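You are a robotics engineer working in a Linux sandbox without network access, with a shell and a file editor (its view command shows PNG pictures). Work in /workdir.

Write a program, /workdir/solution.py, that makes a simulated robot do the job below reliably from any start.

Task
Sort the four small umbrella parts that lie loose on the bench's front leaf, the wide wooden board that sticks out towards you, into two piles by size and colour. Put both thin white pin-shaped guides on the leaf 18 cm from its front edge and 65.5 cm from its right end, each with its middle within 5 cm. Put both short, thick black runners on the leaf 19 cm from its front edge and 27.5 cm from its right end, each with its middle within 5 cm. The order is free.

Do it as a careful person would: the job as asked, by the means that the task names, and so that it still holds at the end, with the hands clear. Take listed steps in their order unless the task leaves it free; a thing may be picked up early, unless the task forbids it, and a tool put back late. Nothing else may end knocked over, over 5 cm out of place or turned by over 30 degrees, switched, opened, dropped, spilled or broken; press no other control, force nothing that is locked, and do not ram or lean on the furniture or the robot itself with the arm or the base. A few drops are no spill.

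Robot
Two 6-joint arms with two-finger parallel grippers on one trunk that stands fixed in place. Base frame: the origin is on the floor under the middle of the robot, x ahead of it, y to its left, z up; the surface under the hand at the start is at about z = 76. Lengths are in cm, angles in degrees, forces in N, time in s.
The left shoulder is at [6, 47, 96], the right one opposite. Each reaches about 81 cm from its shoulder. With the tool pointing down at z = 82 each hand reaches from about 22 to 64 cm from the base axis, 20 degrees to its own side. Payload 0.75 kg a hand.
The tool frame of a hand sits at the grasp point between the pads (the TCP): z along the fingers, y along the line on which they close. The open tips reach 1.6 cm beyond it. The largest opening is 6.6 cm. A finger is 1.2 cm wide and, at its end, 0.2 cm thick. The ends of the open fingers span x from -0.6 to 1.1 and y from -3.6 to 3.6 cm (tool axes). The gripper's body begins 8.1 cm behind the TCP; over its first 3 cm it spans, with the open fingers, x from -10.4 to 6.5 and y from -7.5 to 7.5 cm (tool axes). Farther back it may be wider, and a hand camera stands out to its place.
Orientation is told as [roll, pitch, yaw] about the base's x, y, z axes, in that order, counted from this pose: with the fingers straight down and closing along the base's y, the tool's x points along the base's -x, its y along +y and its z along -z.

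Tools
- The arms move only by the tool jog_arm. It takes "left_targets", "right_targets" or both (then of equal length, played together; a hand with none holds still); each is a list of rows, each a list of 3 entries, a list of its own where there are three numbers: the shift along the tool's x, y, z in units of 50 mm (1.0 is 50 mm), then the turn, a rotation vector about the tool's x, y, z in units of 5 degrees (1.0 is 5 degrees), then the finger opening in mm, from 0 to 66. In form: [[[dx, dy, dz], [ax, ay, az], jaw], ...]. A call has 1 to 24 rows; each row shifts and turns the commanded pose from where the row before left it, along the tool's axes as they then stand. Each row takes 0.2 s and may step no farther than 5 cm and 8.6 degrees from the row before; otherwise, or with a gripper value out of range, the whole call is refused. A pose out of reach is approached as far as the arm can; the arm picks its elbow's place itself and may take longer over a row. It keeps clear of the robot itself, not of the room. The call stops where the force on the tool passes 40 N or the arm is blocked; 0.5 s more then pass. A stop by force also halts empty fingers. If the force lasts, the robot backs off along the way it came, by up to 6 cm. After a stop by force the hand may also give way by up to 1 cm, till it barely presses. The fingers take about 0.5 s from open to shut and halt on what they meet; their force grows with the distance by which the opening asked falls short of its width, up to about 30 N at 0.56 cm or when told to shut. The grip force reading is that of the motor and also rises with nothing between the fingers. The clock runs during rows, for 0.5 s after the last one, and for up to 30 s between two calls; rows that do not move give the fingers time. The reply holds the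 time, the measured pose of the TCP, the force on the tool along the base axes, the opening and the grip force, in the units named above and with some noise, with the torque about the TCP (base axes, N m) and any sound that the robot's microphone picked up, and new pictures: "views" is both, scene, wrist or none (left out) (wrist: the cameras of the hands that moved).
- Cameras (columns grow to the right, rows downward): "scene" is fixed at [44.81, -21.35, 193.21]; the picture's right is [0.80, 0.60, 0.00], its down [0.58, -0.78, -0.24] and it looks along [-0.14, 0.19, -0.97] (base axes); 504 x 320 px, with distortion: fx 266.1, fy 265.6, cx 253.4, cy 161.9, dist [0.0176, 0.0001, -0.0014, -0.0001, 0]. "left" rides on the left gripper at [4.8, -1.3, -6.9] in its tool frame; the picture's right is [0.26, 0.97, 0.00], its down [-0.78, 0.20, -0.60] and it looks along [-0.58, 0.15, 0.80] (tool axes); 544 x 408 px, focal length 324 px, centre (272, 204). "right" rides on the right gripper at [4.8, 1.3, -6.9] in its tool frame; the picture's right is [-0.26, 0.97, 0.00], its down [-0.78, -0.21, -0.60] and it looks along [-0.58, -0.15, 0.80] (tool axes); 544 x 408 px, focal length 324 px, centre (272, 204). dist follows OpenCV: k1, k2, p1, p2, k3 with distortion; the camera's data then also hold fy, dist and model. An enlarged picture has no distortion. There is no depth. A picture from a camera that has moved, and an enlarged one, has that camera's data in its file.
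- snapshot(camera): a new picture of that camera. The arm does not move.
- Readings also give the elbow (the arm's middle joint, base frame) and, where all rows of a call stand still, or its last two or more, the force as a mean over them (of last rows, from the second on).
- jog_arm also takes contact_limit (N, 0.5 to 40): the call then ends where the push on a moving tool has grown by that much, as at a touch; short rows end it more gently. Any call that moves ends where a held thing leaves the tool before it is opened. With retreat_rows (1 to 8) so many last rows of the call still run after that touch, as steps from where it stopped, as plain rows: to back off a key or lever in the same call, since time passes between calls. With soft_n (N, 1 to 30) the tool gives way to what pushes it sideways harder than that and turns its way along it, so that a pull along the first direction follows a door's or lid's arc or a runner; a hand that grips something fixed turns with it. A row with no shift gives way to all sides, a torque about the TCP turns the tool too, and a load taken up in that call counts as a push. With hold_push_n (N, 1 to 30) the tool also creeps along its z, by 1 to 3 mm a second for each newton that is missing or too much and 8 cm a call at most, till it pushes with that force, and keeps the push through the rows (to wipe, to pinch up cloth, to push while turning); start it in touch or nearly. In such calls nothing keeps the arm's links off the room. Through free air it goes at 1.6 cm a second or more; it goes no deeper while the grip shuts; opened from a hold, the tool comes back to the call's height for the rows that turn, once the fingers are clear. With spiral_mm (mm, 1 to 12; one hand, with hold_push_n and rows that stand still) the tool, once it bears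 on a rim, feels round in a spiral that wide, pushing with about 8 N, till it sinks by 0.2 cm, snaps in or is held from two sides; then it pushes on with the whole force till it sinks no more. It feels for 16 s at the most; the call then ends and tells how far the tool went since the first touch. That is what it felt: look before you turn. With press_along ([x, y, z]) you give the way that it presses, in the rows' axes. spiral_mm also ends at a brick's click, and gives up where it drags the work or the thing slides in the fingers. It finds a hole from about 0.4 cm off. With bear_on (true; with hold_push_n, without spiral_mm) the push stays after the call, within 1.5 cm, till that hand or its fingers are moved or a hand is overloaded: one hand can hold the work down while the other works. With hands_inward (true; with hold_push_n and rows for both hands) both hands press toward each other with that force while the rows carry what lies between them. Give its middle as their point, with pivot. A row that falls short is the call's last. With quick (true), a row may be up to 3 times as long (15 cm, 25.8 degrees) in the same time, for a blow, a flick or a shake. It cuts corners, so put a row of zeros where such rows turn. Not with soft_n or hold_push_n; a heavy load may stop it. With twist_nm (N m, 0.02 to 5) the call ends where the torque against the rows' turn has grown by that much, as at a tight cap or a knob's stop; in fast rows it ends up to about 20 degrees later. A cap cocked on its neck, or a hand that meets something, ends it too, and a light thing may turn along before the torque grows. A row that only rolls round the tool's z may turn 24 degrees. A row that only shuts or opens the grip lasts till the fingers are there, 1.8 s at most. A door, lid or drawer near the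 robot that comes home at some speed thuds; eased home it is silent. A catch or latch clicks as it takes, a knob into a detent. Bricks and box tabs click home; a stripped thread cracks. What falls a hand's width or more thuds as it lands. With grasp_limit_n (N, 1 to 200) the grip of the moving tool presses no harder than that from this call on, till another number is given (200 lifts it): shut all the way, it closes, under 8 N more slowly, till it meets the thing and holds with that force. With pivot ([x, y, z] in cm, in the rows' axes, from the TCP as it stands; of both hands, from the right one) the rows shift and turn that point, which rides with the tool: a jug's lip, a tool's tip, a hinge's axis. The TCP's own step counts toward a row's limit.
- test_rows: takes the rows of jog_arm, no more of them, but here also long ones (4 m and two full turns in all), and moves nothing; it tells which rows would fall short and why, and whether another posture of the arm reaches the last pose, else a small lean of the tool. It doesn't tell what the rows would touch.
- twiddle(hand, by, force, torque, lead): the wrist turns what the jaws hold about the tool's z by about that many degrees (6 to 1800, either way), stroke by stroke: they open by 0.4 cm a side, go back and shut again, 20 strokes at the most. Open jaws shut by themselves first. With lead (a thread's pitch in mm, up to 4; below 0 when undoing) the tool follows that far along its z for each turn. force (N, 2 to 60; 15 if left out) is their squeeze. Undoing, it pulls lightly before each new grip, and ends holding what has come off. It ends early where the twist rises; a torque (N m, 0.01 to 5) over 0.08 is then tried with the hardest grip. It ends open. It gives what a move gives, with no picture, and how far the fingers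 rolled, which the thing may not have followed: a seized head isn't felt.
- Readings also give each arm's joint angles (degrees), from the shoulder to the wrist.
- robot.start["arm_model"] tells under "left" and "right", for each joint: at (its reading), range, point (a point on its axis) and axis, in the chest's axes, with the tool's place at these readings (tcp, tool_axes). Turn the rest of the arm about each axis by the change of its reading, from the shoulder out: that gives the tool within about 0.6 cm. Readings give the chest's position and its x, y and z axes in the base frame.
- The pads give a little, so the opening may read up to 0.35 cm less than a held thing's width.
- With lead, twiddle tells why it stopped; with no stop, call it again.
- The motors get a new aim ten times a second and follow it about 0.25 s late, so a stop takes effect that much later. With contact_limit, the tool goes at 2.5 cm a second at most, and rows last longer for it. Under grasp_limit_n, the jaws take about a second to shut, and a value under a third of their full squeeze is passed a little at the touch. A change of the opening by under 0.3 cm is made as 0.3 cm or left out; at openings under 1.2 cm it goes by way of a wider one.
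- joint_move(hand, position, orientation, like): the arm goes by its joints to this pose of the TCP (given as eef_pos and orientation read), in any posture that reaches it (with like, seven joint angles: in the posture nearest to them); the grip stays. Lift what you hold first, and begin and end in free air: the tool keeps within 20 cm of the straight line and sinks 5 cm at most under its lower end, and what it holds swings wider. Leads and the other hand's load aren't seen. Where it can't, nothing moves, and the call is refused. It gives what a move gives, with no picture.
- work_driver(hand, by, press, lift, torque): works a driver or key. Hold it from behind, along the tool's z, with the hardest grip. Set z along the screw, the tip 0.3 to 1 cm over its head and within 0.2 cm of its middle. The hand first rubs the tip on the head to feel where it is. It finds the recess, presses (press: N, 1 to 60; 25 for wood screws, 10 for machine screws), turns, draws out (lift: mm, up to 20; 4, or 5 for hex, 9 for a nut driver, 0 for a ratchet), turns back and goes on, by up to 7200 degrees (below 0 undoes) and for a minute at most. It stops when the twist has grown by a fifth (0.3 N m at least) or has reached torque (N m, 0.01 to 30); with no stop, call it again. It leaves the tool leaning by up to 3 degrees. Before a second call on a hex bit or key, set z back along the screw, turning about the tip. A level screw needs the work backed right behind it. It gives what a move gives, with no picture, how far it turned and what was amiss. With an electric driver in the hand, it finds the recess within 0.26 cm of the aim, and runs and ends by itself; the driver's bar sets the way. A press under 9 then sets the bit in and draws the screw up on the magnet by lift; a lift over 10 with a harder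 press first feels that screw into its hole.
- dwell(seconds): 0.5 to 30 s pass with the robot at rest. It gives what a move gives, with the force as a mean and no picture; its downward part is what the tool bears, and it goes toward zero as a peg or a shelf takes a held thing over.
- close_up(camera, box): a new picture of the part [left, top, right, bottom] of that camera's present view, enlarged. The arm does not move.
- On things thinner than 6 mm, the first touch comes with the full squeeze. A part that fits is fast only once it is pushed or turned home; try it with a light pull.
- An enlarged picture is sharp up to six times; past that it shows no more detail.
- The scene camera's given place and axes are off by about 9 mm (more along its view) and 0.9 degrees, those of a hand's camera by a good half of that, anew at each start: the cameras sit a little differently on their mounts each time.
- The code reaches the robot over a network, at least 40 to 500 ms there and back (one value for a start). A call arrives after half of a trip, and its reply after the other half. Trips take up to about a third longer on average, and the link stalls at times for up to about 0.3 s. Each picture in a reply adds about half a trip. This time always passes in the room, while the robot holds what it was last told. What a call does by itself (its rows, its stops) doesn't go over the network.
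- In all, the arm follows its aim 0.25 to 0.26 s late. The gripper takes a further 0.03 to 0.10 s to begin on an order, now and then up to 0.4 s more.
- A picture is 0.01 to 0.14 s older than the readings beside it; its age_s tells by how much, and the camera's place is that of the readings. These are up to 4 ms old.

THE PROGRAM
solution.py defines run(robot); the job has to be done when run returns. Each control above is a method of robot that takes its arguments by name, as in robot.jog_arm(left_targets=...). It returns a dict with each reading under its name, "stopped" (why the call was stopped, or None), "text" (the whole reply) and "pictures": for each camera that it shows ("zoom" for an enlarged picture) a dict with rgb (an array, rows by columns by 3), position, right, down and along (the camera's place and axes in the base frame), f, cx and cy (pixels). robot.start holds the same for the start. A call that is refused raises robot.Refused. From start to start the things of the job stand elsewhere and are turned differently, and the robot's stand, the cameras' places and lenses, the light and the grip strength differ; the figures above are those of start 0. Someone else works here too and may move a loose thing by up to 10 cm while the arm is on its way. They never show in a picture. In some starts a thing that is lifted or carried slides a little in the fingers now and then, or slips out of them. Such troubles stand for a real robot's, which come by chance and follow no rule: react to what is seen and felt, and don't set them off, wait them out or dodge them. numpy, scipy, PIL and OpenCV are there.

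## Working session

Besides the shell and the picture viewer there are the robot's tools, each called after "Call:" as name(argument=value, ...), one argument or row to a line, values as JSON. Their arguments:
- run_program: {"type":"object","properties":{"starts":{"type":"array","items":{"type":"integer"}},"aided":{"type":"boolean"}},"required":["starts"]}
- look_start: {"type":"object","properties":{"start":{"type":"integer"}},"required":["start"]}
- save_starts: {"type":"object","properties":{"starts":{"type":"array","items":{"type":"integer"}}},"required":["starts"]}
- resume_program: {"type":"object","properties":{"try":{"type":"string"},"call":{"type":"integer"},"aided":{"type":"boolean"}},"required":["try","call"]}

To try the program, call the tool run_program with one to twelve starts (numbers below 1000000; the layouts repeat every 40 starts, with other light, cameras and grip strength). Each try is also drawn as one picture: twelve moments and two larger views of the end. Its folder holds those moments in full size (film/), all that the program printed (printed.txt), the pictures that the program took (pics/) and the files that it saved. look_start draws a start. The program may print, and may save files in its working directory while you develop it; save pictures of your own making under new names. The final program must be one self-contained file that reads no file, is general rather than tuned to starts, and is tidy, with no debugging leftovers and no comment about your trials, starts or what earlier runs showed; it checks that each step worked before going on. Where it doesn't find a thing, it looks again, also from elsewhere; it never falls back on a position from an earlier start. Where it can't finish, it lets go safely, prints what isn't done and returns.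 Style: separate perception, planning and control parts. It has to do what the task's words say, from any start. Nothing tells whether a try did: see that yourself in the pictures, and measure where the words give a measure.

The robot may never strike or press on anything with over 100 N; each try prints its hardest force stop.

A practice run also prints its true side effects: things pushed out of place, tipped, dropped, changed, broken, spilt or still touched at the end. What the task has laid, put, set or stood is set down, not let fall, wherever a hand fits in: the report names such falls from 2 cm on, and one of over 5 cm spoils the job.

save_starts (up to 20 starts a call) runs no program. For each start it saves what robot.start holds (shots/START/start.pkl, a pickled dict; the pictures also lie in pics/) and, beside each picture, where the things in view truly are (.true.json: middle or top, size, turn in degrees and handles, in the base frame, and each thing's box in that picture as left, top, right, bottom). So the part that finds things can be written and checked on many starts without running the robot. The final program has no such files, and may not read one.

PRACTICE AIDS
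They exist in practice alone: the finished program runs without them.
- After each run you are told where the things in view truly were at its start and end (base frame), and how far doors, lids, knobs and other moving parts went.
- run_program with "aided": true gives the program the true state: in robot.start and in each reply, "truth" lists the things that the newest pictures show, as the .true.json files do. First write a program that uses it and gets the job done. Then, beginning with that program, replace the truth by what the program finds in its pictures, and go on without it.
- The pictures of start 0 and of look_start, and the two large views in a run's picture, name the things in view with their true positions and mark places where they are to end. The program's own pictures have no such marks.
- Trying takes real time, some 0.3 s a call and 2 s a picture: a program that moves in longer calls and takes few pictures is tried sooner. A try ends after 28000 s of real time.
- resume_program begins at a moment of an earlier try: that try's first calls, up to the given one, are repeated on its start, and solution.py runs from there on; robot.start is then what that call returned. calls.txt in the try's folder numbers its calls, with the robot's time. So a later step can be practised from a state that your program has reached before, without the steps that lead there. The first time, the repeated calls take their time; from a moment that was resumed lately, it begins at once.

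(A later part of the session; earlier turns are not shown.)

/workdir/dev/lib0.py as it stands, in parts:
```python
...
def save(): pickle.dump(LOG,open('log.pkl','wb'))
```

Call:
run_program(
  starts=[1,2,3,5,6,7,8,12,13,17,18,9],
  aided=true,
)

```text
start 1: the program ran to its end; ended at 139 s after 86 calls; force stops 0; side effects: none; picture: runs/007_start1/film.png
truly, at the start (base frame, cm): white spring guide middle [41.7, 9.9, 76.4], turned 107.0 degrees; bench front leaf top [35.0, 18.0, 76.0], turned -90.0 degrees; black runner middle [31.7, -6.4, 77.6], turned 1.0 degrees; white spring guide middle [30.5, 9.8, 76.4], turned 64.0 degrees; black runner middle [25.9, -6.5, 77.6], turned 57.0 degrees; umbrella shaft middle [56.1, -10.0, 77.8], turned -78.0 degrees; umbrella shaft middle [58.0, -11.2, 77.9], turned -80.0 degrees; umbrella shaft middle [56.4, -10.0, 76.7], turned -81.0 degrees; umbrella shaft middle [53.9, -6.5, 76.7], turned -80.0 degrees; umbrella shaft middle [58.8, -13.7, 76.7], turned -80.0 degrees; umbrella shaft middle [59.7, -10.0, 78.7], turned -81.0 degrees; umbrella shaft middle [59.3, -10.8, 77.5], turned -80.0 degrees; umbrella shaft middle [61.4, -15.1, 77.9], turned -81.0 degrees; umbrella shaft middle [61.7, -10.2, 79.1], turned -80.0 degrees; umbrella shaft middle [60.4, -11.3, 76.7], turned -80.0 degrees; umbrella shaft middle [62.5, -15.2, 76.7], turned -80.0 degrees
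truly, at the end (base frame, cm): white spring guide middle [40.2, 21.8, 76.4], turned 126.0 degrees; bench front leaf top [35.0, 18.0, 76.0], turned -90.0 degrees; black runner middle [41.7, -18.5, 77.6], turned 4.0 degrees; white spring guide middle [37.1, 20.0, 76.4], turned 128.0 degrees; black runner middle [39.1, -17.5, 77.6], turned 11.0 degrees; spring coil middle [58.5, -51.7, 77.0], slid to -0.0 (shut 0.0, open -5.5); spring coil middle [58.9, -50.2, 77.5], slid to -0.0 (shut 0.0, open -5.5); spring coil middle [58.9, -61.8, 77.5], slid to -0.0 (shut 0.0, open -5.5); spring coil middle [58.5, -63.2, 77.0], slid to -0.0 (shut 0.0, open -5.5); spring coil middle [62.0, -49.9, 78.9], slid to 0.0 (shut 0.0, open -5.5); spring coil middle [62.0, -61.5, 78.8], slid to 0.0 (shut 0.0, open -5.5); spring coil middle [63.2, -50.1, 78.9], slid to 0.0 (shut 0.0, open -5.5); spring coil middle [58.6, -73.5, 77.5], slid to -0.0 (shut 0.0, open -5.5); spring coil middle [63.6, -61.7, 79.1], slid to 0.0 (shut 0.0, open -5.5); spring coil middle [58.0, -74.9, 77.0], slid to -0.0 (shut 0.0, open -5.5); spring coil middle [65.1, -51.7, 78.8], slid to 0.0 (shut 0.0, open -5.5)
truly, parts that move: spring coil slides from 0 (shut) to -55 (open) mm: -0 at the start, -0 to -0 on the way, 0 at the end
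runner rpy 0 0 37 cost 0 h 2.5 e [-0.06 -0.05] z -0.08 -0.13 w 1.98 1.97
runner rpy 0 0 33 cost 0 h 2.5 e [-0.19 -0.12] z -0.03 -0.08 w 1.95 1.95
guide rpy 0 0 -73 cost 3 h 2.5 e [0.12 0.02] z -0.02 0.16 w 0.38 0.38
guide rpy 0 0 -116 cost 5 h 2.5 e [-0.02  0.02] z 0.03 -0.04 w 0.38 0.38
done [1.4, 2.3, 2.1, 1.0]

start 2: the program ran to its end; ended at 156 s after 82 calls; force stops 0; side effects: none; picture: runs/007_start2/film.png
truly, at the start (base frame, cm): white spring guide middle [43.2, 6.3, 76.4], turned -125.0 degrees; bench front leaf top [40.0, 18.0, 76.0], turned -90.0 degrees; black runner middle [49.3, -5.6, 77.6], turned -125.0 degrees; white spring guide middle [35.5, 3.9, 76.4], turned -105.0 degrees; black runner middle [41.2, -3.4, 77.6], turned 125.0 degrees; umbrella shaft middle [61.1, -10.0, 77.8], turned -78.0 degrees; umbrella shaft middle [58.9, -6.5, 76.7], turned -80.0 degrees; umbrella shaft middle [61.4, -10.0, 76.7], turned -81.0 degrees; umbrella shaft middle [62.9, -11.2, 77.9], turned -80.0 degrees; umbrella shaft middle [63.8, -13.7, 76.7], turned -80.0 degrees; umbrella shaft middle [64.7, -10.0, 78.7], turned -81.0 degrees; umbrella shaft middle [64.3, -10.8, 77.5], turned -80.0 degrees; umbrella shaft middle [66.4, -15.1, 77.9], turned -81.0 degrees; umbrella shaft middle [66.7, -10.2, 79.1], turned -80.0 degrees; umbrella shaft middle [65.4, -11.4, 76.7], turned -80.0 degrees; umbrella shaft middle [67.2, -11.7, 77.8], turned -81.0 degrees
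truly, at the end (base frame, cm): white spring guide middle [45.1, 22.0, 76.4], turned 146.0 degrees; bench front leaf top [40.0, 18.0, 76.0], turned -90.0 degrees; black runner middle [44.1, -19.2, 77.6], turned -125.0 degrees; white spring guide middle [42.9, 19.3, 76.4], turned -43.0 degrees; black runner middle [45.6, -16.3, 77.6], turned 142.0 degrees; spring coil middle [63.5, -51.7, 77.0], slid to -0.0 (shut 0.0, open -5.5); spring coil middle [63.9, -50.2, 77.5], slid to -0.0 (shut 0.0, open -5.5); spring coil middle [63.9, -61.8, 77.5], slid to -0.0 (shut 0.0, open -5.5); spring coil middle [63.4, -63.2, 77.0], slid to -0.0 (shut 0.0, open -5.5); spring coil middle [67.0, -49.9, 78.9], slid to 0.0 (shut 0.0, open -5.5); spring coil middle [67.0, -61.5, 78.8], slid to 0.0 (shut 0.0, open -5.5)
truly, parts that move: spring coil slides from 0 (shut) to -55 (open) mm: -0 at the start, -0 to -0 on the way, 0 at the end
runner rpy 0 -8 33 cost 5 h 2.5 e [0.06 0.12] z 0.01 0.03 w 1.97 1.97
runner rpy 0 0 31 cost 0 h 2.5 e [ 0.   -0.17] z -0.02 -0.03 w 1.97 1.97
guide rpy 0 0 55 cost 5 h 2.5 e [-0.03  0.07] z 0.16 -0.05 w 0.36 0.36
guide rpy 0 0 -105 cost 4 h 2.5 e [ 0.   -0.06] z 0.12 -0.02 w 0.36 0.36
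done [1.5, 2.4, 2.0, 0.9]

start 3: the program ran to its end; ended at 179 s after 83 calls; force stops 0; side effects: none; picture: runs/007_start3/film.png
truly, at the start (base frame, cm): white spring guide middle [40.4, 5.6, 76.4], turned 64.0 degrees; bench front leaf top [35.0, 18.0, 76.0], turned -90.0 degrees; black runner middle [36.9, -1.1, 77.6], turned 78.0 degrees; white spring guide middle [32.8, 6.1, 76.4], turned 134.0 degrees; black runner middle [26.5, -2.3, 77.6], turned -88.0 degrees; umbrella shaft middle [53.9, -6.5, 76.7], turned -80.0 degrees; umbrella shaft middle [56.1, -10.0, 77.8], turned -78.0 degrees; umbrella shaft middle [56.4, -10.0, 76.7], turned -81.0 degrees; umbrella shaft middle [57.9, -11.2, 77.9], turned -80.0 degrees; umbrella shaft middle [59.7, -10.0, 78.7], turned -81.0 degrees; umbrella shaft middle [58.8, -13.7, 76.7], turned -80.0 degrees; umbrella shaft middle [59.3, -10.8, 77.5], turned -80.0 degrees; umbrella shaft middle [61.7, -10.2, 79.1], turned -80.0 degrees; umbrella shaft middle [61.4, -15.1, 77.9], turned -81.0 degrees; umbrella shaft middle [66.0, -4.8, 77.7], turned -82.0 degrees; umbrella shaft middle [60.4, -11.4, 76.7], turned -80.0 degrees
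truly, at the end (base frame, cm): white spring guide middle [40.0, 21.8, 76.4], turned 121.0 degrees; bench front leaf top [35.0, 18.0, 76.0], turned -90.0 degrees; black runner middle [40.4, -18.2, 77.6], turned 80.0 degrees; white spring guide middle [37.1, 19.2, 76.4], turned 131.0 degrees; black runner middle [40.4, -14.0, 77.6], turned -62.0 degrees; spring coil middle [58.5, -51.7, 77.0], slid to -0.0 (shut 0.0, open -5.5); spring coil middle [58.9, -61.8, 77.5], slid to -0.0 (shut 0.0, open -5.5); spring coil middle [58.4, -63.2, 77.0], slid to -0.0 (shut 0.0, open -5.5); spring coil middle [58.9, -50.2, 77.5], slid to -0.0 (shut 0.0, open -5.5); spring coil middle [62.0, -61.5, 78.8], slid to 0.0 (shut 0.0, open -5.5); spring coil middle [62.0, -49.9, 78.9], slid to 0.0 (shut 0.0, open -5.5); spring coil middle [58.5, -73.5, 77.5], slid to -0.0 (shut 0.0, open -5.5); spring coil middle [63.2, -50.2, 78.9], slid to 0.0 (shut 0.0, open -5.5); spring coil middle [63.6, -61.7, 79.1], slid to 0.0 (shut 0.0, open -5.5); spring coil middle [58.0, -74.9, 77.0], slid to -0.0 (shut 0.0, open -5.5); spring coil middle [65.1, -51.7, 78.8], slid to 0.0 (shut 0.0, open -5.5)
truly, parts that move: spring coil slides from 0 (shut) to -55 (open) mm: -0 at the start, -0 to -0 on the way, 0 at the end
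runner rpy 0 0 36 cost 0 h 2.5 e [-0.15 -0.21] z -0.07 -0.13 w 1.97 1.97
runner rpy 0 0 35 cost 0 h 2.5 e [-0.02  0.07] z -0.01 0.13 w 1.95 1.95
guide rpy 0 0 -116 cost 5 h 2.5 e [-0.06 -0.11] z 0.36 -0.17 w 0.38 0.38
guide rpy 0 0 -46 cost 1 h 2.5 e [-0.05 -0.04] z 0.42 -0.15 w 0.38 0.38
done [1.3, 1.3, 2.6, 3.0]

start 5: the program ran to its end; ended at 140 s after 82 calls; force stops 0; side effects: none; picture: runs/007_start5/film.png
truly, at the start (base frame, cm): white spring guide middle [48.9, 6.5, 76.4], turned 116.0 degrees; bench front leaf top [45.0, 18.0, 76.0], turned -90.0 degrees; black runner middle [49.7, -0.9, 77.6], turned -172.0 degrees; white spring guide middle [41.0, 8.0, 76.4], turned -44.0 degrees; black runner middle [32.8, -3.6, 77.6], turned -131.0 degrees; umbrella shaft middle [66.1, -10.0, 77.8], turned -78.0 degrees; umbrella shaft middle [63.9, -6.5, 76.7], turned -80.0 degrees; umbrella shaft middle [66.4, -10.0, 76.7], turned -81.0 degrees; umbrella shaft middle [67.9, -11.2, 77.9], turned -80.0 degrees; umbrella shaft middle [68.8, -13.8, 76.7], turned -80.0 degrees; umbrella shaft middle [69.7, -10.0, 78.7], turned -81.0 degrees; umbrella shaft middle [69.3, -10.8, 77.5], turned -80.0 degrees; umbrella shaft middle [71.4, -15.1, 77.9], turned -81.0 degrees; umbrella shaft middle [70.4, -11.4, 76.7], turned -80.0 degrees; umbrella shaft middle [71.7, -10.2, 79.1], turned -80.0 degrees; umbrella shaft middle [72.2, -11.7, 77.8], turned -81.0 degrees
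truly, at the end (base frame, cm): white spring guide middle [50.2, 22.5, 76.4], turned 146.0 degrees; bench front leaf top [45.0, 18.0, 76.0], turned -90.0 degrees; black runner middle [49.8, -18.6, 77.6], turned -173.0 degrees; white spring guide middle [48.6, 19.6, 76.4], turned -44.0 degrees; black runner middle [50.0, -15.0, 77.6], turned -101.0 degrees
runner rpy 0 -20 26 cost 16 h 2.5 e [0.12 0.01] z 0.02 0.11 w 1.99 1.99
runner rpy 0 0 38 cost 0 h 2.5 e [ 0.01 -0.09] z 0.02 0.04 w 1.99 1.99
guide rpy 0 -8 -64 cost 7 h 2.5 e [ 0.18 -0.13] z -0.03 0.07 w 0.39 0.39
guide rpy 0 0 -44 cost 1 h 2.5 e [-0.04  0.05] z -0.14 0.01 w 0.39 0.39
done [1.9, 1.6, 1.5, 2.0]

start 6: the program ran to its end; ended at 166 s after 87 calls; force stops 0; side effects: none; picture: runs/007_start6/film.png
truly, at the start (base frame, cm): white spring guide middle [37.1, 6.7, 76.4], turned 97.0 degrees; bench front leaf top [40.0, 13.0, 76.0], turned -90.0 degrees; black runner middle [49.4, -13.5, 77.6], turned -153.0 degrees; white spring guide middle [31.8, 4.7, 76.4], turned 138.0 degrees; black runner middle [36.3, -9.6, 77.6], turned 140.0 degrees; umbrella shaft middle [61.1, -15.0, 77.8], turned -78.0 degrees; umbrella shaft middle [62.9, -16.2, 77.9], turned -80.0 degrees; umbrella shaft middle [58.9, -11.5, 76.7], turned -80.0 degrees; umbrella shaft middle [61.4, -15.0, 76.7], turned -81.0 degrees; umbrella shaft middle [63.8, -18.7, 76.7], turned -80.0 degrees; umbrella shaft middle [64.7, -15.0, 78.7], turned -81.0 degrees; umbrella shaft middle [64.3, -15.8, 77.5], turned -80.0 degrees; umbrella shaft middle [66.4, -20.1, 77.9], turned -81.0 degrees; umbrella shaft middle [66.7, -15.2, 79.1], turned -80.0 degrees; umbrella shaft middle [65.4, -16.4, 76.7],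 turned -80.0 degrees; umbrella shaft middle [67.2, -16.7, 77.8], turned -81.0 degrees
truly, at the end (base frame, cm): white spring guide middle [45.8, 17.0, 76.4], turned 118.0 degrees; bench front leaf top [40.0, 13.0, 76.0], turned -90.0 degrees; black runner middle [44.5, -23.7, 77.6], turned -140.0 degrees; white spring guide middle [42.9, 15.7, 76.4], turned 130.0 degrees; black runner middle [46.2, -20.2, 77.6], turned 154.0 degrees; spring coil middle [63.5, -56.7, 77.0], slid to -0.0 (shut 0.0, open -5.5); spring coil middle [63.9, -55.2, 77.5], slid to -0.0 (shut 0.0, open -5.5); spring coil middle [63.9, -66.8, 77.5], slid to -0.0 (shut 0.0, open -5.5); spring coil middle [63.4, -68.2, 77.0], slid to -0.0 (shut 0.0, open -5.5); spring coil middle [67.0, -54.9, 78.9], slid to 0.0 (shut 0.0, open -5.5)
truly, parts that move: spring coil slides from 0 (shut) to -55 (open) mm: -0 at the start, -0 to -0 on the way, 0 at the end
runner rpy 0 0 17 cost 0 h 2.5 e [-0.13  0.07] z -0.05 -0.29 w 2.00 2.00
runner rpy 0 0 30 cost 0 h 2.5 e [-0.2  -0.34] z -0.53 0.18 w 2.00 2.00
guide rpy 0 0 -83 cost 3 h 2.5 e [0.12 0.13] z 0.28 -0.09 w 0.40 0.40
guide rpy 0 0 -42 cost 0 h 2.5 e [-0.03  0.1 ] z 0.33 -0.11 w 0.40 0.40
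done [2.1, 1.8, 1.1, 2.2]

start 7: the program ran to its end; ended at 183 s after 101 calls; force stops 1, the hardest at 40 N; side effects: none; picture: runs/007_start7/film.png
truly, at the start (base frame, cm): white spring guide middle [46.8, 2.8, 76.4], turned 62.0 degrees; bench front leaf top [40.0, 13.0, 76.0], turned -90.0 degrees; black runner middle [49.2, -4.9, 77.6], turned -5.0 degrees; white spring guide middle [42.3, 5.1, 76.4], turned 67.0 degrees; black runner middle [41.6, -7.7, 77.6], turned 71.0 degrees; umbrella shaft middle [58.9, -11.5, 76.7], turned -80.0 degrees; umbrella shaft middle [61.1, -15.0, 77.8], turned -78.0 degrees; umbrella shaft middle [61.4, -15.0, 76.7], turned -81.0 degrees; umbrella shaft middle [62.9, -16.2, 77.9], turned -80.0 degrees; umbrella shaft middle [64.7, -15.0, 78.7], turned -81.0 degrees; umbrella shaft middle [64.3, -15.8, 77.5], turned -80.0 degrees; umbrella shaft middle [63.8, -18.7, 76.7], turned -80.0 degrees; umbrella shaft middle [66.7, -15.2, 79.1], turned -80.0 degrees; umbrella shaft middle [66.4, -20.1, 77.9], turned -81.0 degrees; umbrella shaft middle [65.4, -16.4, 76.7], turned -80.0 degrees; umbrella shaft middle [67.2, -16.7, 77.8], turned -81.0 degrees
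truly, at the end (base frame, cm): white spring guide middle [42.8, 14.8, 76.4], turned 134.0 degrees; bench front leaf top [40.0, 13.0, 76.0], turned -90.0 degrees; black runner middle [45.0, -20.4, 77.6], turned 54.0 degrees; black runner middle [45.4, -23.6, 77.6], turned 72.0 degrees; spring coil middle [63.5, -56.7, 77.0], slid to -0.0 (shut 0.0, open -5.5); spring coil middle [63.9, -55.2, 77.5], slid to -0.0 (shut 0.0, open -5.5); spring coil middle [63.9, -66.8, 77.5], slid to -0.0 (shut 0.0, open -5.5); spring coil middle [63.4, -68.2, 77.0], slid to -0.0 (shut 0.0, open -5.5); spring coil middle [67.0, -54.9, 78.9], slid to 0.0 (shut 0.0, open -5.5)
truly, parts that move: spring coil slides from 0 (shut) to -55 (open) mm: -0 at the start, -0 to -0 on the way, 0 at the end
runner rpy 0 0 27 cost 0 h 2.5 e [-0.19 -0.01] z -0.11 -0.14 w 1.97 1.97
runner rpy 0 -12 24 cost 8 h 2.5 e [0.09 0.13] z 0.06 -0.07 w 1.97 1.97
guide rpy 0 0 -113 cost 5 h 2.5 e [ 0.01 -0.16] z 0.16 -0.06 w 0.39 0.38
setback the left arm stopped (stopped in row 3 (left hand): the force on the tool passed its limit at 40 N (the readings are from after the stop); the commanded pose is now the measured one) set_jaw/_play
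guide rpy 4 -12 -118 cost 19 h 2.5 e [0.18 0.03] z 0.41 -0.15 w 0.38 0.38
done [1.7, 1.6, 1.6, 1.6]

start 8: the program ran to its end; ended at 144 s after 82 calls; force stops 0; side effects: none; picture: runs/007_start8/film.png
truly, at the start (base frame, cm): white spring guide middle [39.2, 7.1, 76.4], turned -3.0 degrees; bench front leaf top [35.0, 18.0, 76.0], turned -90.0 degrees; black runner middle [43.6, 0.2, 77.6], turned -10.0 degrees; white spring guide middle [32.3, 9.1, 76.4], turned 97.0 degrees; black runner middle [39.1, -3.3, 77.6], turned -37.0 degrees; umbrella shaft middle [56.1, -10.0, 77.8], turned -78.0 degrees; umbrella shaft middle [53.9, -6.5, 76.7], turned -80.0 degrees; umbrella shaft middle [57.9, -11.2, 77.9], turned -80.0 degrees; umbrella shaft middle [56.4, -10.0, 76.7], turned -81.0 degrees; umbrella shaft middle [59.7, -10.0, 78.7], turned -81.0 degrees; umbrella shaft middle [59.3, -10.8, 77.5], turned -80.0 degrees; umbrella shaft middle [58.8, -13.7, 76.7], turned -80.0 degrees; umbrella shaft middle [61.7, -10.2, 79.1], turned -80.0 degrees; umbrella shaft middle [61.4, -15.1, 77.9], turned -81.0 degrees; umbrella shaft middle [60.4, -11.4, 76.7], turned -80.0 degrees; umbrella shaft middle [62.2, -11.7, 77.8], turned -81.0 degrees
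truly, at the end (base frame, cm): white spring guide middle [37.5, 20.4, 76.4], turned -30.0 degrees; bench front leaf top [35.0, 18.0, 76.0], turned -90.0 degrees; black runner middle [40.0, -15.1, 77.6], turned 35.0 degrees; white spring guide middle [40.6, 22.0, 76.4], turned 131.0 degrees; black runner middle [40.2, -18.5, 77.6], turned -38.0 degrees; spring coil middle [58.5, -51.7, 77.0], slid to -0.0 (shut 0.0, open -5.5); spring coil middle [58.9, -50.2, 77.5], slid to -0.0 (shut 0.0, open -5.5); spring coil middle [58.9, -61.8, 77.5], slid to -0.0 (shut 0.0, open -5.5); spring coil middle [58.4, -63.2, 77.0], slid to -0.0 (shut 0.0, open -5.5); spring coil middle [62.0, -61.5, 78.8], slid to 0.0 (shut 0.0, open -5.5); spring coil middle [62.0, -49.9, 78.9], slid to 0.0 (shut 0.0, open -5.5); spring coil middle [63.2, -50.2, 78.9], slid to 0.0 (shut 0.0, open -5.5); spring coil middle [58.5, -73.5, 77.5], slid to -0.0 (shut 0.0, open -5.5); spring coil middle [63.6, -61.7, 79.1], slid to 0.0 (shut 0.0, open -5.5); spring coil middle [58.0, -74.9, 77.0], slid to -0.0 (shut 0.0, open -5.5); spring coil middle [65.1, -51.7, 78.8], slid to 0.0 (shut 0.0, open -5.5)
truly, parts that move: spring coil slides from 0 (shut) to -55 (open) mm: -0 at the start, -0 to -0 on the way, 0 at the end
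runner rpy 0 0 32 cost 0 h 2.5 e [-0.16 -0.07] z -0.21 -0.12 w 2.01 2.01
runner rpy 0 -12 31 cost 8 h 2.5 e [-0.01  0.03] z -0.00 -0.08 w 2.01 2.01
guide rpy 0 0 -83 cost 3 h 2.5 e [-0.07  0.05] z 0.13 -0.09 w 0.39 0.39
guide rpy 0 0 -3 cost 2 h 2.5 e [0.   0.02] z 0.13 -0.08 w 0.39 0.39
done [1.6, 1.9, 1.9, 1.5]

start 12: the program ran to its end; ended at 145 s after 84 calls; force stops 0; side effects: none; picture: runs/007_start12/film.png
truly, at the start (base frame, cm): white spring guide middle [43.0, 2.3, 76.4], turned 70.0 degrees; bench front leaf top [40.0, 13.0, 76.0], turned -90.0 degrees; black runner middle [42.9, -10.4, 77.6], turned -24.0 degrees; white spring guide middle [34.2, 3.3, 76.4], turned -66.0 degrees; black runner middle [31.1, -9.7, 77.6], turned 133.0 degrees; umbrella shaft middle [58.9, -11.5, 76.7], turned -80.0 degrees; umbrella shaft middle [61.1, -15.0, 77.8], turned -78.0 degrees; umbrella shaft middle [61.4, -15.0, 76.7], turned -81.0 degrees; umbrella shaft middle [62.9, -16.2, 77.9], turned -80.0 degrees; umbrella shaft middle [64.7, -15.0, 78.7], turned -81.0 degrees; umbrella shaft middle [64.3, -15.8, 77.5], turned -80.0 degrees; umbrella shaft middle [63.8, -18.7, 76.7], turned -80.0 degrees; umbrella shaft middle [66.7, -15.2, 79.1], turned -80.0 degrees; umbrella shaft middle [66.4, -20.1, 77.9], turned -81.0 degrees; umbrella shaft middle [65.4, -16.4, 76.7], turned -80.0 degrees; umbrella shaft middle [67.2, -16.7, 77.8], turned -81.0 degrees
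truly, at the end (base frame, cm): white spring guide middle [44.2, 17.4, 76.4], turned 141.0 degrees; bench front leaf top [40.0, 13.0, 76.0], turned -90.0 degrees; black runner middle [45.5, -23.7, 77.6], turned -27.0 degrees; white spring guide middle [41.9, 14.1, 76.4], turned -40.0 degrees; black runner middle [45.4, -20.2, 77.6], turned 164.0 degrees; spring coil middle [63.5, -56.7, 77.0], slid to -0.0 (shut 0.0, open -5.5); spring coil middle [63.9, -55.2, 77.5], slid to -0.0 (shut 0.0, open -5.5); spring coil middle [63.9, -66.8, 77.5], slid to -0.0 (shut 0.0, open -5.5); spring coil middle [63.4, -68.2, 77.0], slid to -0.0 (shut 0.0, open -5.5); spring coil middle [67.0, -54.9, 78.9], slid to 0.0 (shut 0.0, open -5.5)
truly, parts that move: spring coil slides from 0 (shut) to -55 (open) mm: -0 at the start, -0 to -0 on the way, 0 at the end
runner rpy 0 0 24 cost 0 h 2.5 e [-0.13  0.15] z -0.02 -0.06 w 1.95 1.95
runner rpy 0 0 36 cost 0 h 2.5 e [0.01 0.03] z 0.00 -0.05 w 1.98 1.98
guide rpy 0 -4 -110 cost 7 h 2.5 e [ 0.04 -0.13] z -0.06 0.07 w 0.38 0.38
guide rpy 0 0 -66 cost 2 h 2.5 e [ 0.02 -0.1 ] z -0.16 0.11 w 0.38 0.38
done [1.4, 1.8, 2.8, 1.8]

start 13: the program ran to its end; ended at 148 s after 84 calls; force stops 0; side effects: none; picture: runs/007_start13/film.png
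truly, at the start (base frame, cm): white spring guide middle [33.4, 5.3, 76.4], turned -45.0 degrees; bench front leaf top [35.0, 18.0, 76.0], turned -90.0 degrees; black runner middle [43.9, -3.5, 77.6], turned 132.0 degrees; white spring guide middle [27.6, 5.4, 76.4], turned 74.0 degrees; black runner middle [37.3, -6.1, 77.6], turned -39.0 degrees; umbrella shaft middle [56.1, -10.0, 77.8], turned -78.0 degrees; umbrella shaft middle [57.9, -11.2, 77.9], turned -80.0 degrees; umbrella shaft middle [56.4, -10.0, 76.7], turned -81.0 degrees; umbrella shaft middle [58.8, -13.7, 76.7], turned -80.0 degrees; umbrella shaft middle [53.9, -6.5, 76.7], turned -80.0 degrees; umbrella shaft middle [59.7, -10.0, 78.7], turned -81.0 degrees; umbrella shaft middle [61.4, -15.1, 77.9], turned -81.0 degrees; umbrella shaft middle [59.3, -10.8, 77.5], turned -80.0 degrees; umbrella shaft middle [61.7, -10.2, 79.1], turned -80.0 degrees; umbrella shaft middle [60.4, -11.4, 76.7], turned -80.0 degrees; umbrella shaft middle [62.5, -15.2, 76.7], turned -80.0 degrees
truly, at the end (base frame, cm): white spring guide middle [40.1, 22.6, 76.4], turned -24.0 degrees; bench front leaf top [35.0, 18.0, 76.0], turned -90.0 degrees; black runner middle [39.9, -15.3, 77.6], turned 176.0 degrees; white spring guide middle [38.7, 19.6, 76.4], turned 141.0 degrees; black runner middle [40.5, -18.7, 77.6], turned -43.0 degrees; spring coil middle [58.5, -51.7, 77.0], slid to -0.0 (shut 0.0, open -5.5); spring coil middle [58.9, -61.8, 77.5], slid to -0.0 (shut 0.0, open -5.5); spring coil middle [58.9, -50.2, 77.5], slid to -0.0 (shut 0.0, open -5.5); spring coil middle [58.4, -63.2, 77.0], slid to -0.0 (shut 0.0, open -5.5); spring coil middle [62.0, -61.5, 78.8], slid to 0.0 (shut 0.0, open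 -5.5); spring coil middle [62.0, -49.9, 78.9], slid to 0.0 (shut 0.0, open -5.5); spring coil middle [63.2, -50.2, 78.9], slid to 0.0 (shut 0.0, open -5.5); spring coil middle [58.5, -73.5, 77.5], slid to -0.0 (shut 0.0, open -5.5); spring coil middle [63.6, -61.7, 79.1], slid to 0.0 (shut 0.0, open -5.5); spring coil middle [58.0, -74.9, 77.0], slid to -0.0 (shut 0.0, open -5.5); spring coil middle [65.1, -51.7, 78.8], slid to 0.0 (shut 0.0, open -5.5)
truly, parts that move: spring coil slides from 0 (shut) to -55 (open) mm: -0 at the start, -0 to -0 on the way, 0 at the end
runner rpy 0 0 32 cost 0 h 2.5 e [ 0.07 -0.02] z 0.10 -0.11 w 2.00 1.96
runner rpy 0 -4 28 cost 2 h 2.5 e [0.2 0.1] z 0.24 -0.05 w 1.96 1.96
guide rpy 0 0 -45 cost 1 h 2.5 e [ 0.04 -0.01] z -0.09 -0.04 w 0.36 0.36
guide rpy 0 0 -106 cost 4 h 2.5 e [-0.01  0.03] z -0.06 -0.05 w 0.36 0.36
done [1.9, 1.7, 1.4, 1.8]

start 17: the program ran to its end; ended at 163 s after 85 calls; force stops 0; side effects: none; picture: runs/007_start17/film.png
truly, at the start (base frame, cm): white spring guide middle [47.9, 1.2, 76.4], turned -132.0 degrees; bench front leaf top [40.0, 13.0, 76.0], turned -90.0 degrees; black runner middle [46.6, -11.4, 77.6], turned -170.0 degrees; white spring guide middle [29.4, 0.1, 76.4], turned -139.0 degrees; black runner middle [42.4, -10.3, 77.6], turned -167.0 degrees; umbrella shaft middle [61.1, -15.0, 77.8], turned -78.0 degrees; umbrella shaft middle [63.0, -16.2, 77.9], turned -80.0 degrees; umbrella shaft middle [61.4, -15.0, 76.7], turned -81.0 degrees; umbrella shaft middle [58.9, -11.5, 76.7], turned -80.0 degrees; umbrella shaft middle [63.8, -18.7, 76.7], turned -80.0 degrees; umbrella shaft middle [64.7, -15.0, 78.7], turned -81.0 degrees; umbrella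 shaft middle [64.3, -15.8, 77.5], turned -80.0 degrees; umbrella shaft middle [66.4, -20.1, 77.9], turned -81.0 degrees; umbrella shaft middle [66.7, -15.2, 79.1], turned -80.0 degrees; umbrella shaft middle [65.4, -16.3, 76.7], turned -80.0 degrees; umbrella shaft middle [67.5, -20.2, 76.7], turned -80.0 degrees
truly, at the end (base frame, cm): white spring guide middle [43.4, 17.2, 76.4], turned -147.0 degrees; bench front leaf top [40.0, 13.0, 76.0], turned -90.0 degrees; black runner middle [44.6, -23.7, 77.6], turned -169.0 degrees; white spring guide middle [45.5, 14.1, 76.4], turned -154.0 degrees; black runner middle [46.3, -20.7, 77.6], turned -151.0 degrees; spring coil middle [63.5, -56.7, 77.0], slid to -0.0 (shut 0.0, open -5.5); spring coil middle [63.9, -55.2, 77.5], slid to -0.0 (shut 0.0, open -5.5); spring coil middle [63.9, -66.8, 77.5], slid to -0.0 (shut 0.0, open -5.5); spring coil middle [63.5, -68.2, 77.0], slid to -0.0 (shut 0.0, open -5.5); spring coil middle [67.0, -54.9, 78.9], slid to 0.0 (shut 0.0, open -5.5)
truly, parts that move: spring coil slides from 0 (shut) to -55 (open) mm: -0 at the start, -0 to -0 on the way, 0 at the end
runner rpy 0 0 21 cost 0 h 2.5 e [-0.08  0.06] z 0.16 -0.13 w 2.00 2.00
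runner rpy 0 0 25 cost 0 h 2.5 e [ 0.11 -0.08] z -0.08 -0.26 w 2.00 2.00
guide rpy -12 8 48 cost 35 h 2.5 e [0.07 0.02] z -0.02 0.03 w 0.36 0.36
guide rpy 0 0 41 cost 5 h 2.5 e [0.05 0.06] z -0.14 0.04 w 0.36 0.36
done [1.3, 1.7, 2.4, 1.8]

start 18: the program ran to its end; ended at 183 s after 87 calls; force stops 0; side effects: none; picture: runs/007_start18/film.png
truly, at the start (base frame, cm): white spring guide middle [44.3, 6.7, 76.4], turned -113.0 degrees; bench front leaf top [40.0, 18.0, 76.0], turned -90.0 degrees; black runner middle [46.9, -2.5, 77.6], turned 29.0 degrees; white spring guide middle [34.4, 6.5, 76.4], turned 94.0 degrees; black runner middle [28.1, -4.2, 77.6], turned 76.0 degrees; umbrella shaft middle [61.1, -10.0, 77.8], turned -78.0 degrees; umbrella shaft middle [58.9, -6.5, 76.7], turned -80.0 degrees; umbrella shaft middle [62.9, -11.2, 77.9], turned -80.0 degrees; umbrella shaft middle [61.4, -10.0, 76.7], turned -81.0 degrees; umbrella shaft middle [63.8, -13.7, 76.7], turned -80.0 degrees; umbrella shaft middle [64.7, -10.0, 78.7], turned -81.0 degrees; umbrella shaft middle [64.3, -10.8, 77.5], turned -80.0 degrees; umbrella shaft middle [66.4, -15.1, 77.9], turned -81.0 degrees; umbrella shaft middle [66.7, -10.2, 79.1], turned -80.0 degrees; umbrella shaft middle [65.4, -11.4, 76.7], turned -80.0 degrees; umbrella shaft middle [67.5, -15.2, 76.7], turned -80.0 degrees
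truly, at the end (base frame, cm): white spring guide middle [45.1, 21.7, 76.4], turned -48.0 degrees; bench front leaf top [40.0, 18.0, 76.0], turned -90.0 degrees; black runner middle [44.2, -18.2, 77.6], turned 30.0 degrees; white spring guide middle [41.9, 19.6, 76.4], turned 144.0 degrees; black runner middle [46.4, -15.2, 77.6], turned 76.0 degrees; spring coil middle [63.5, -51.7, 77.0], slid to -0.0 (shut 0.0, open -5.5); spring coil middle [63.9, -61.8, 77.5], slid to -0.0 (shut 0.0, open -5.5); spring coil middle [63.4, -63.2, 77.0], slid to -0.0 (shut 0.0, open -5.5); spring coil middle [63.9, -50.2, 77.5], slid to -0.0 (shut 0.0, open -5.5)
truly, parts that move: spring coil slides from 0 (shut) to -55 (open) mm: -0 at the start, -0 to -0 on the way, -0 at the end
runner rpy 0 -12 27 cost 8 h 2.5 e [0.18 0.02] z 0.27 0.03 w 1.94 1.94
runner rpy 0 0 32 cost 0 h 4.3 e [ 0.03 -0.12] z -0.02 -0.17 w 1.98 1.98
guide rpy 0 0 -113 cost 5 h 2.5 e [0.14 0.18] z -0.11 0.11 w 0.38 0.38
guide rpy 0 0 -86 cost 3 h 2.5 e [0.03 0.04] z -0.14 0.14 w 0.38 0.38
done [1.3, 1.4, 2.5, 2.3]

start 9: the program ran to its end; ended at 155 s after 82 calls; force stops 0; side effects: none; picture: runs/007_start9/film.png
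truly, at the start (base frame, cm): white spring guide middle [36.7, 4.0, 76.4], turned -89.0 degrees; bench front leaf top [40.0, 13.0, 76.0], turned -90.0 degrees; black runner middle [41.8, -10.9, 77.6], turned -98.0 degrees; white spring guide middle [28.4, 2.9, 76.4], turned 99.0 degrees; black runner middle [33.7, -8.6, 77.6], turned -91.0 degrees; umbrella shaft middle [61.1, -15.0, 77.8], turned -78.0 degrees; umbrella shaft middle [58.9, -11.5, 76.7], turned -80.0 degrees; umbrella shaft middle [61.4, -15.0, 76.7], turned -81.0 degrees; umbrella shaft middle [62.9, -16.2, 77.9], turned -80.0 degrees; umbrella shaft middle [63.8, -18.7, 76.7], turned -80.0 degrees; umbrella shaft middle [64.7, -15.0, 78.7], turned -81.0 degrees; umbrella shaft middle [64.3, -15.8, 77.5], turned -80.0 degrees; umbrella shaft middle [66.4, -20.1, 77.9], turned -81.0 degrees; umbrella shaft middle [66.7, -15.2, 79.1], turned -80.0 degrees; umbrella shaft middle [65.4, -16.4, 76.7], turned -80.0 degrees; umbrella shaft middle [67.2, -16.7, 77.8], turned -81.0 degrees
truly, at the end (base frame, cm): white spring guide middle [45.2, 16.8, 76.4], turned -62.0 degrees; bench front leaf top [40.0, 13.0, 76.0], turned -90.0 degrees; black runner middle [45.5, -23.6, 77.6], turned -102.0 degrees; white spring guide middle [42.0, 15.0, 76.4], turned 112.0 degrees; black runner middle [44.8, -19.5, 77.6], turned -49.0 degrees; spring coil middle [63.5, -56.7, 77.0], slid to -0.0 (shut 0.0, open -5.5); spring coil middle [63.9, -55.2, 77.5], slid to -0.0 (shut 0.0, open -5.5); spring coil middle [63.9, -66.8, 77.5], slid to -0.0 (shut 0.0, open -5.5); spring coil middle [63.4, -68.2, 77.0], slid to -0.0 (shut 0.0, open -5.5); spring coil middle [67.0, -54.9, 78.9], slid to 0.0 (shut 0.0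, open -5.5)
truly, parts that move: spring coil slides from 0 (shut) to -55 (open) mm: -0 at the start, -0 to -0 on the way, 0 at the end
runner rpy 0 0 25 cost 0 h 2.5 e [ 0.1  -0.04] z 0.11 -0.23 w 1.98 1.98
runner rpy 0 0 34 cost 0 h 2.5 e [-0.13  0.04] z -0.02 -0.02 w 1.98 1.98
guide rpy 0 0 -89 cost 3 h 2.5 e [-0.03  0.16] z -0.01 0.02 w 0.39 0.39
guide rpy 0 0 -81 cost 3 h 2.5 e [-0.02  0.05] z -0.02 0.04 w 0.39 0.39
done [1.4, 1.7, 2.2, 2.5]
```

```bash
cd /workdir; cat > dev/show.py <<'E'
import pickle,sys,numpy as np
L=pickle.load(open(sys.argv[1]+'/log.pkl','rb')); a,b=int(sys.argv[2]),int(sys.argv[3])
for i,(n,kw,r,tag) in list(enumerate(L))[a:b]:
    if n!='jog_arm': print(i,n,tag[-40:]); continue
    s='left' if 'left_targets' in kw else 'right'
    print(i,'%.1f'%r['time_s'],tag.replace('/_play','')[-34:],s[0],len(kw[s+'_targets']),r[s+'_eef_pos'],'F',r[s+'_force'],'elb',r[s+'_joint angles'][3],'o',r[s+'_opening'],r['stopped'] or '',{k:v for k,v in r.items() if 'sound' in k or 'heard' in k} or '')
E
python3 dev/show.py runs/007_start7 64 92
cat > dev/data.py <<'E'
import pickle,glob,cv2,numpy as np
def load(d):
    L=pickle.load(open(d+'/log.pkl','rb'))
    for n,kw,r,tag in L:
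        for p in r['pictures'].values(): p['rgb']=cv2.imdecode(p['rgb'],cv2.IMREAD_COLOR)
    return L
def mont(ims,cols,out='/workdir/dev/m.png',size=None):
    from PIL import Image
    if size: ims=[cv2.resize(i,size,interpolation=cv2.INTER_AREA) for i in ims]
    ims=ims+[ims[0]*0]*(-len(ims)%cols)
    Image.fromarray(np.vstack([np.hstack(ims[i:i+cols]) for i in range(0,len(ims),cols)])).save(out)
E
cd dev; python3 - <<'E'
from data import *
Z=[];H=[];F=[]
for d in sorted(glob.glob('../runs/00[67]_*')):
    L=load(d); Z.append([r['pictures']['zoom']['rgb'] for n,kw,r,t in L if n=='close_up'][0])
    h=[list(r['pictures'].values())[0]['rgb'] for n,kw,r,t in L if kw.get('views')]
    H+= [h[len(Z)%4],h[4+len(Z)%4]]
    for n,kw,r,t in L:
        if n=='jog_arm':
            s='left' if 'left_targets' in kw else 'right'; F.append((r[s+'_joint angles'][3],np.linalg.norm(r[s+'_force'])))
F=np.array(F)
for e in range(35,85,5):
    f=F[(F[:,0]>=e)&(F[:,0]<e+5),1]
    if len(f): print(e,len(f),f.mean().round(),f.max().round())
mont(Z,4,size=(400,254)); mont(H,5,'m2.png',(320,240))
E
```

```text
64 119.1 move l 24 [49.13, 9.12, 89.95] F [-24.2, 18.2, -4.1] elb 52.2 o 6.57  
65 120.5 move l 4 [49.16, 8.85, 89.95] F [-21.1, 16.9, -3.2] elb 51.0 o 6.57  
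66 123.2 move l 10 [47.83, 5.28, 82.6] F [-21.1, 19.4, 1.4] elb 51.3 o 6.57  
67 125.2 move_exactly/move l 4 [46.8, 3.9, 82.28] F [-22.9, 20.0, 0.1] elb 50.3 o 2.39  
68 128.0 lower l 11 [46.83, 2.7, 78.01] F [-18.9, 20.2, 7.6] elb 47.4 o 2.45  
69 129.0 lower l 2 [46.86, 2.69, 78.01] F [-19.3, 19.4, 11.3] elb 47.4 o 2.51  
70 snapshot 
71 130.7 set_jaw l 6 [46.64, 2.77, 77.97] F [1.9, -0.9, 4.6] elb 47.4 o 1.12 stopped in row 3 (left hand): the force on the tool passed its limit at 40 N (the readings are from after the stop); the commanded pose is now the measured one 
72 132.7 set_jaw l 4 [46.77, 2.76, 78.02] F [4.5, -4.8, -0.4] elb 47.3 o 2.41  
73 135.2 move l 9 [45.54, 4.19, 88.87] F [14.9, -15.2, -3.7] elb 52.6 o 2.44  
74 140.6 park/move l 24 [26.97, 55.73, 97.91] F [-9.9, -5.4, -6.8] elb 128.4 o 6.59  
75 141.8 park/move l 2 [26.87, 56.0, 97.85] F [-9.3, -4.9, -5.8] elb 128.4 o 6.59  
76 snapshot 
77 close_up close_up
78 close_up close_up
79 close_up close_up
80 148.1 move l 24 [49.07, 9.33, 89.75] F [-22.7, 18.5, -4.1] elb 52.7 o 6.59  
81 149.5 move l 4 [49.09, 9.0, 89.68] F [-23.6, 19.0, -3.6] elb 51.4 o 6.59  
82 152.2 move l 10 [47.82, 5.18, 82.64] F [-15.0, 13.8, 2.2] elb 50.8 o 6.59  
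83 154.1 move_exactly/move l 4 [46.88, 3.8, 82.15] F [-22.0, 21.5, 1.4] elb 49.9 o 2.39  
84 156.8 lower l 10 [46.8, 2.93, 78.02] F [-14.0, 16.3, 7.9] elb 48.2 o 2.46  
85 157.8 lower l 2 [46.9, 2.86, 78.01] F [-3.3, 4.9, 11.8] elb 48.3 o 2.55  
86 snapshot 
87 159.8 set_jaw l 6 [46.92, 2.68, 77.93] F [6.0, -5.8, 9.0] elb 48.3 o 0.38  
88 161.2 move l 4 [46.85, 2.86, 80.37] F [-2.0, 4.4, -9.3] elb 48.1 o 0.38  
89 165.3 move_exactly/move l 17 [42.89, 14.96, 80.6] F [15.0, -13.0, -6.5] elb 96.0 o 0.38  
90 166.5 move_exactly/move l 3 [42.46, 15.14, 80.51] F [15.2, -12.0, -5.6] elb 96.8 o 0.38  
91 167.8 move_exactly/move l 3 [42.69, 15.04, 80.59] F [-14.1, 11.4, 2.0] elb 95.9 o 0.38  
45 40 18.0 35.0
50 56 20.0 33.0
55 36 19.0 29.0
60 27 14.0 27.0
65 44 15.0 26.0
70 70 15.0 26.0
75 85 13.0 27.0
80 105 12.0 24.0
```

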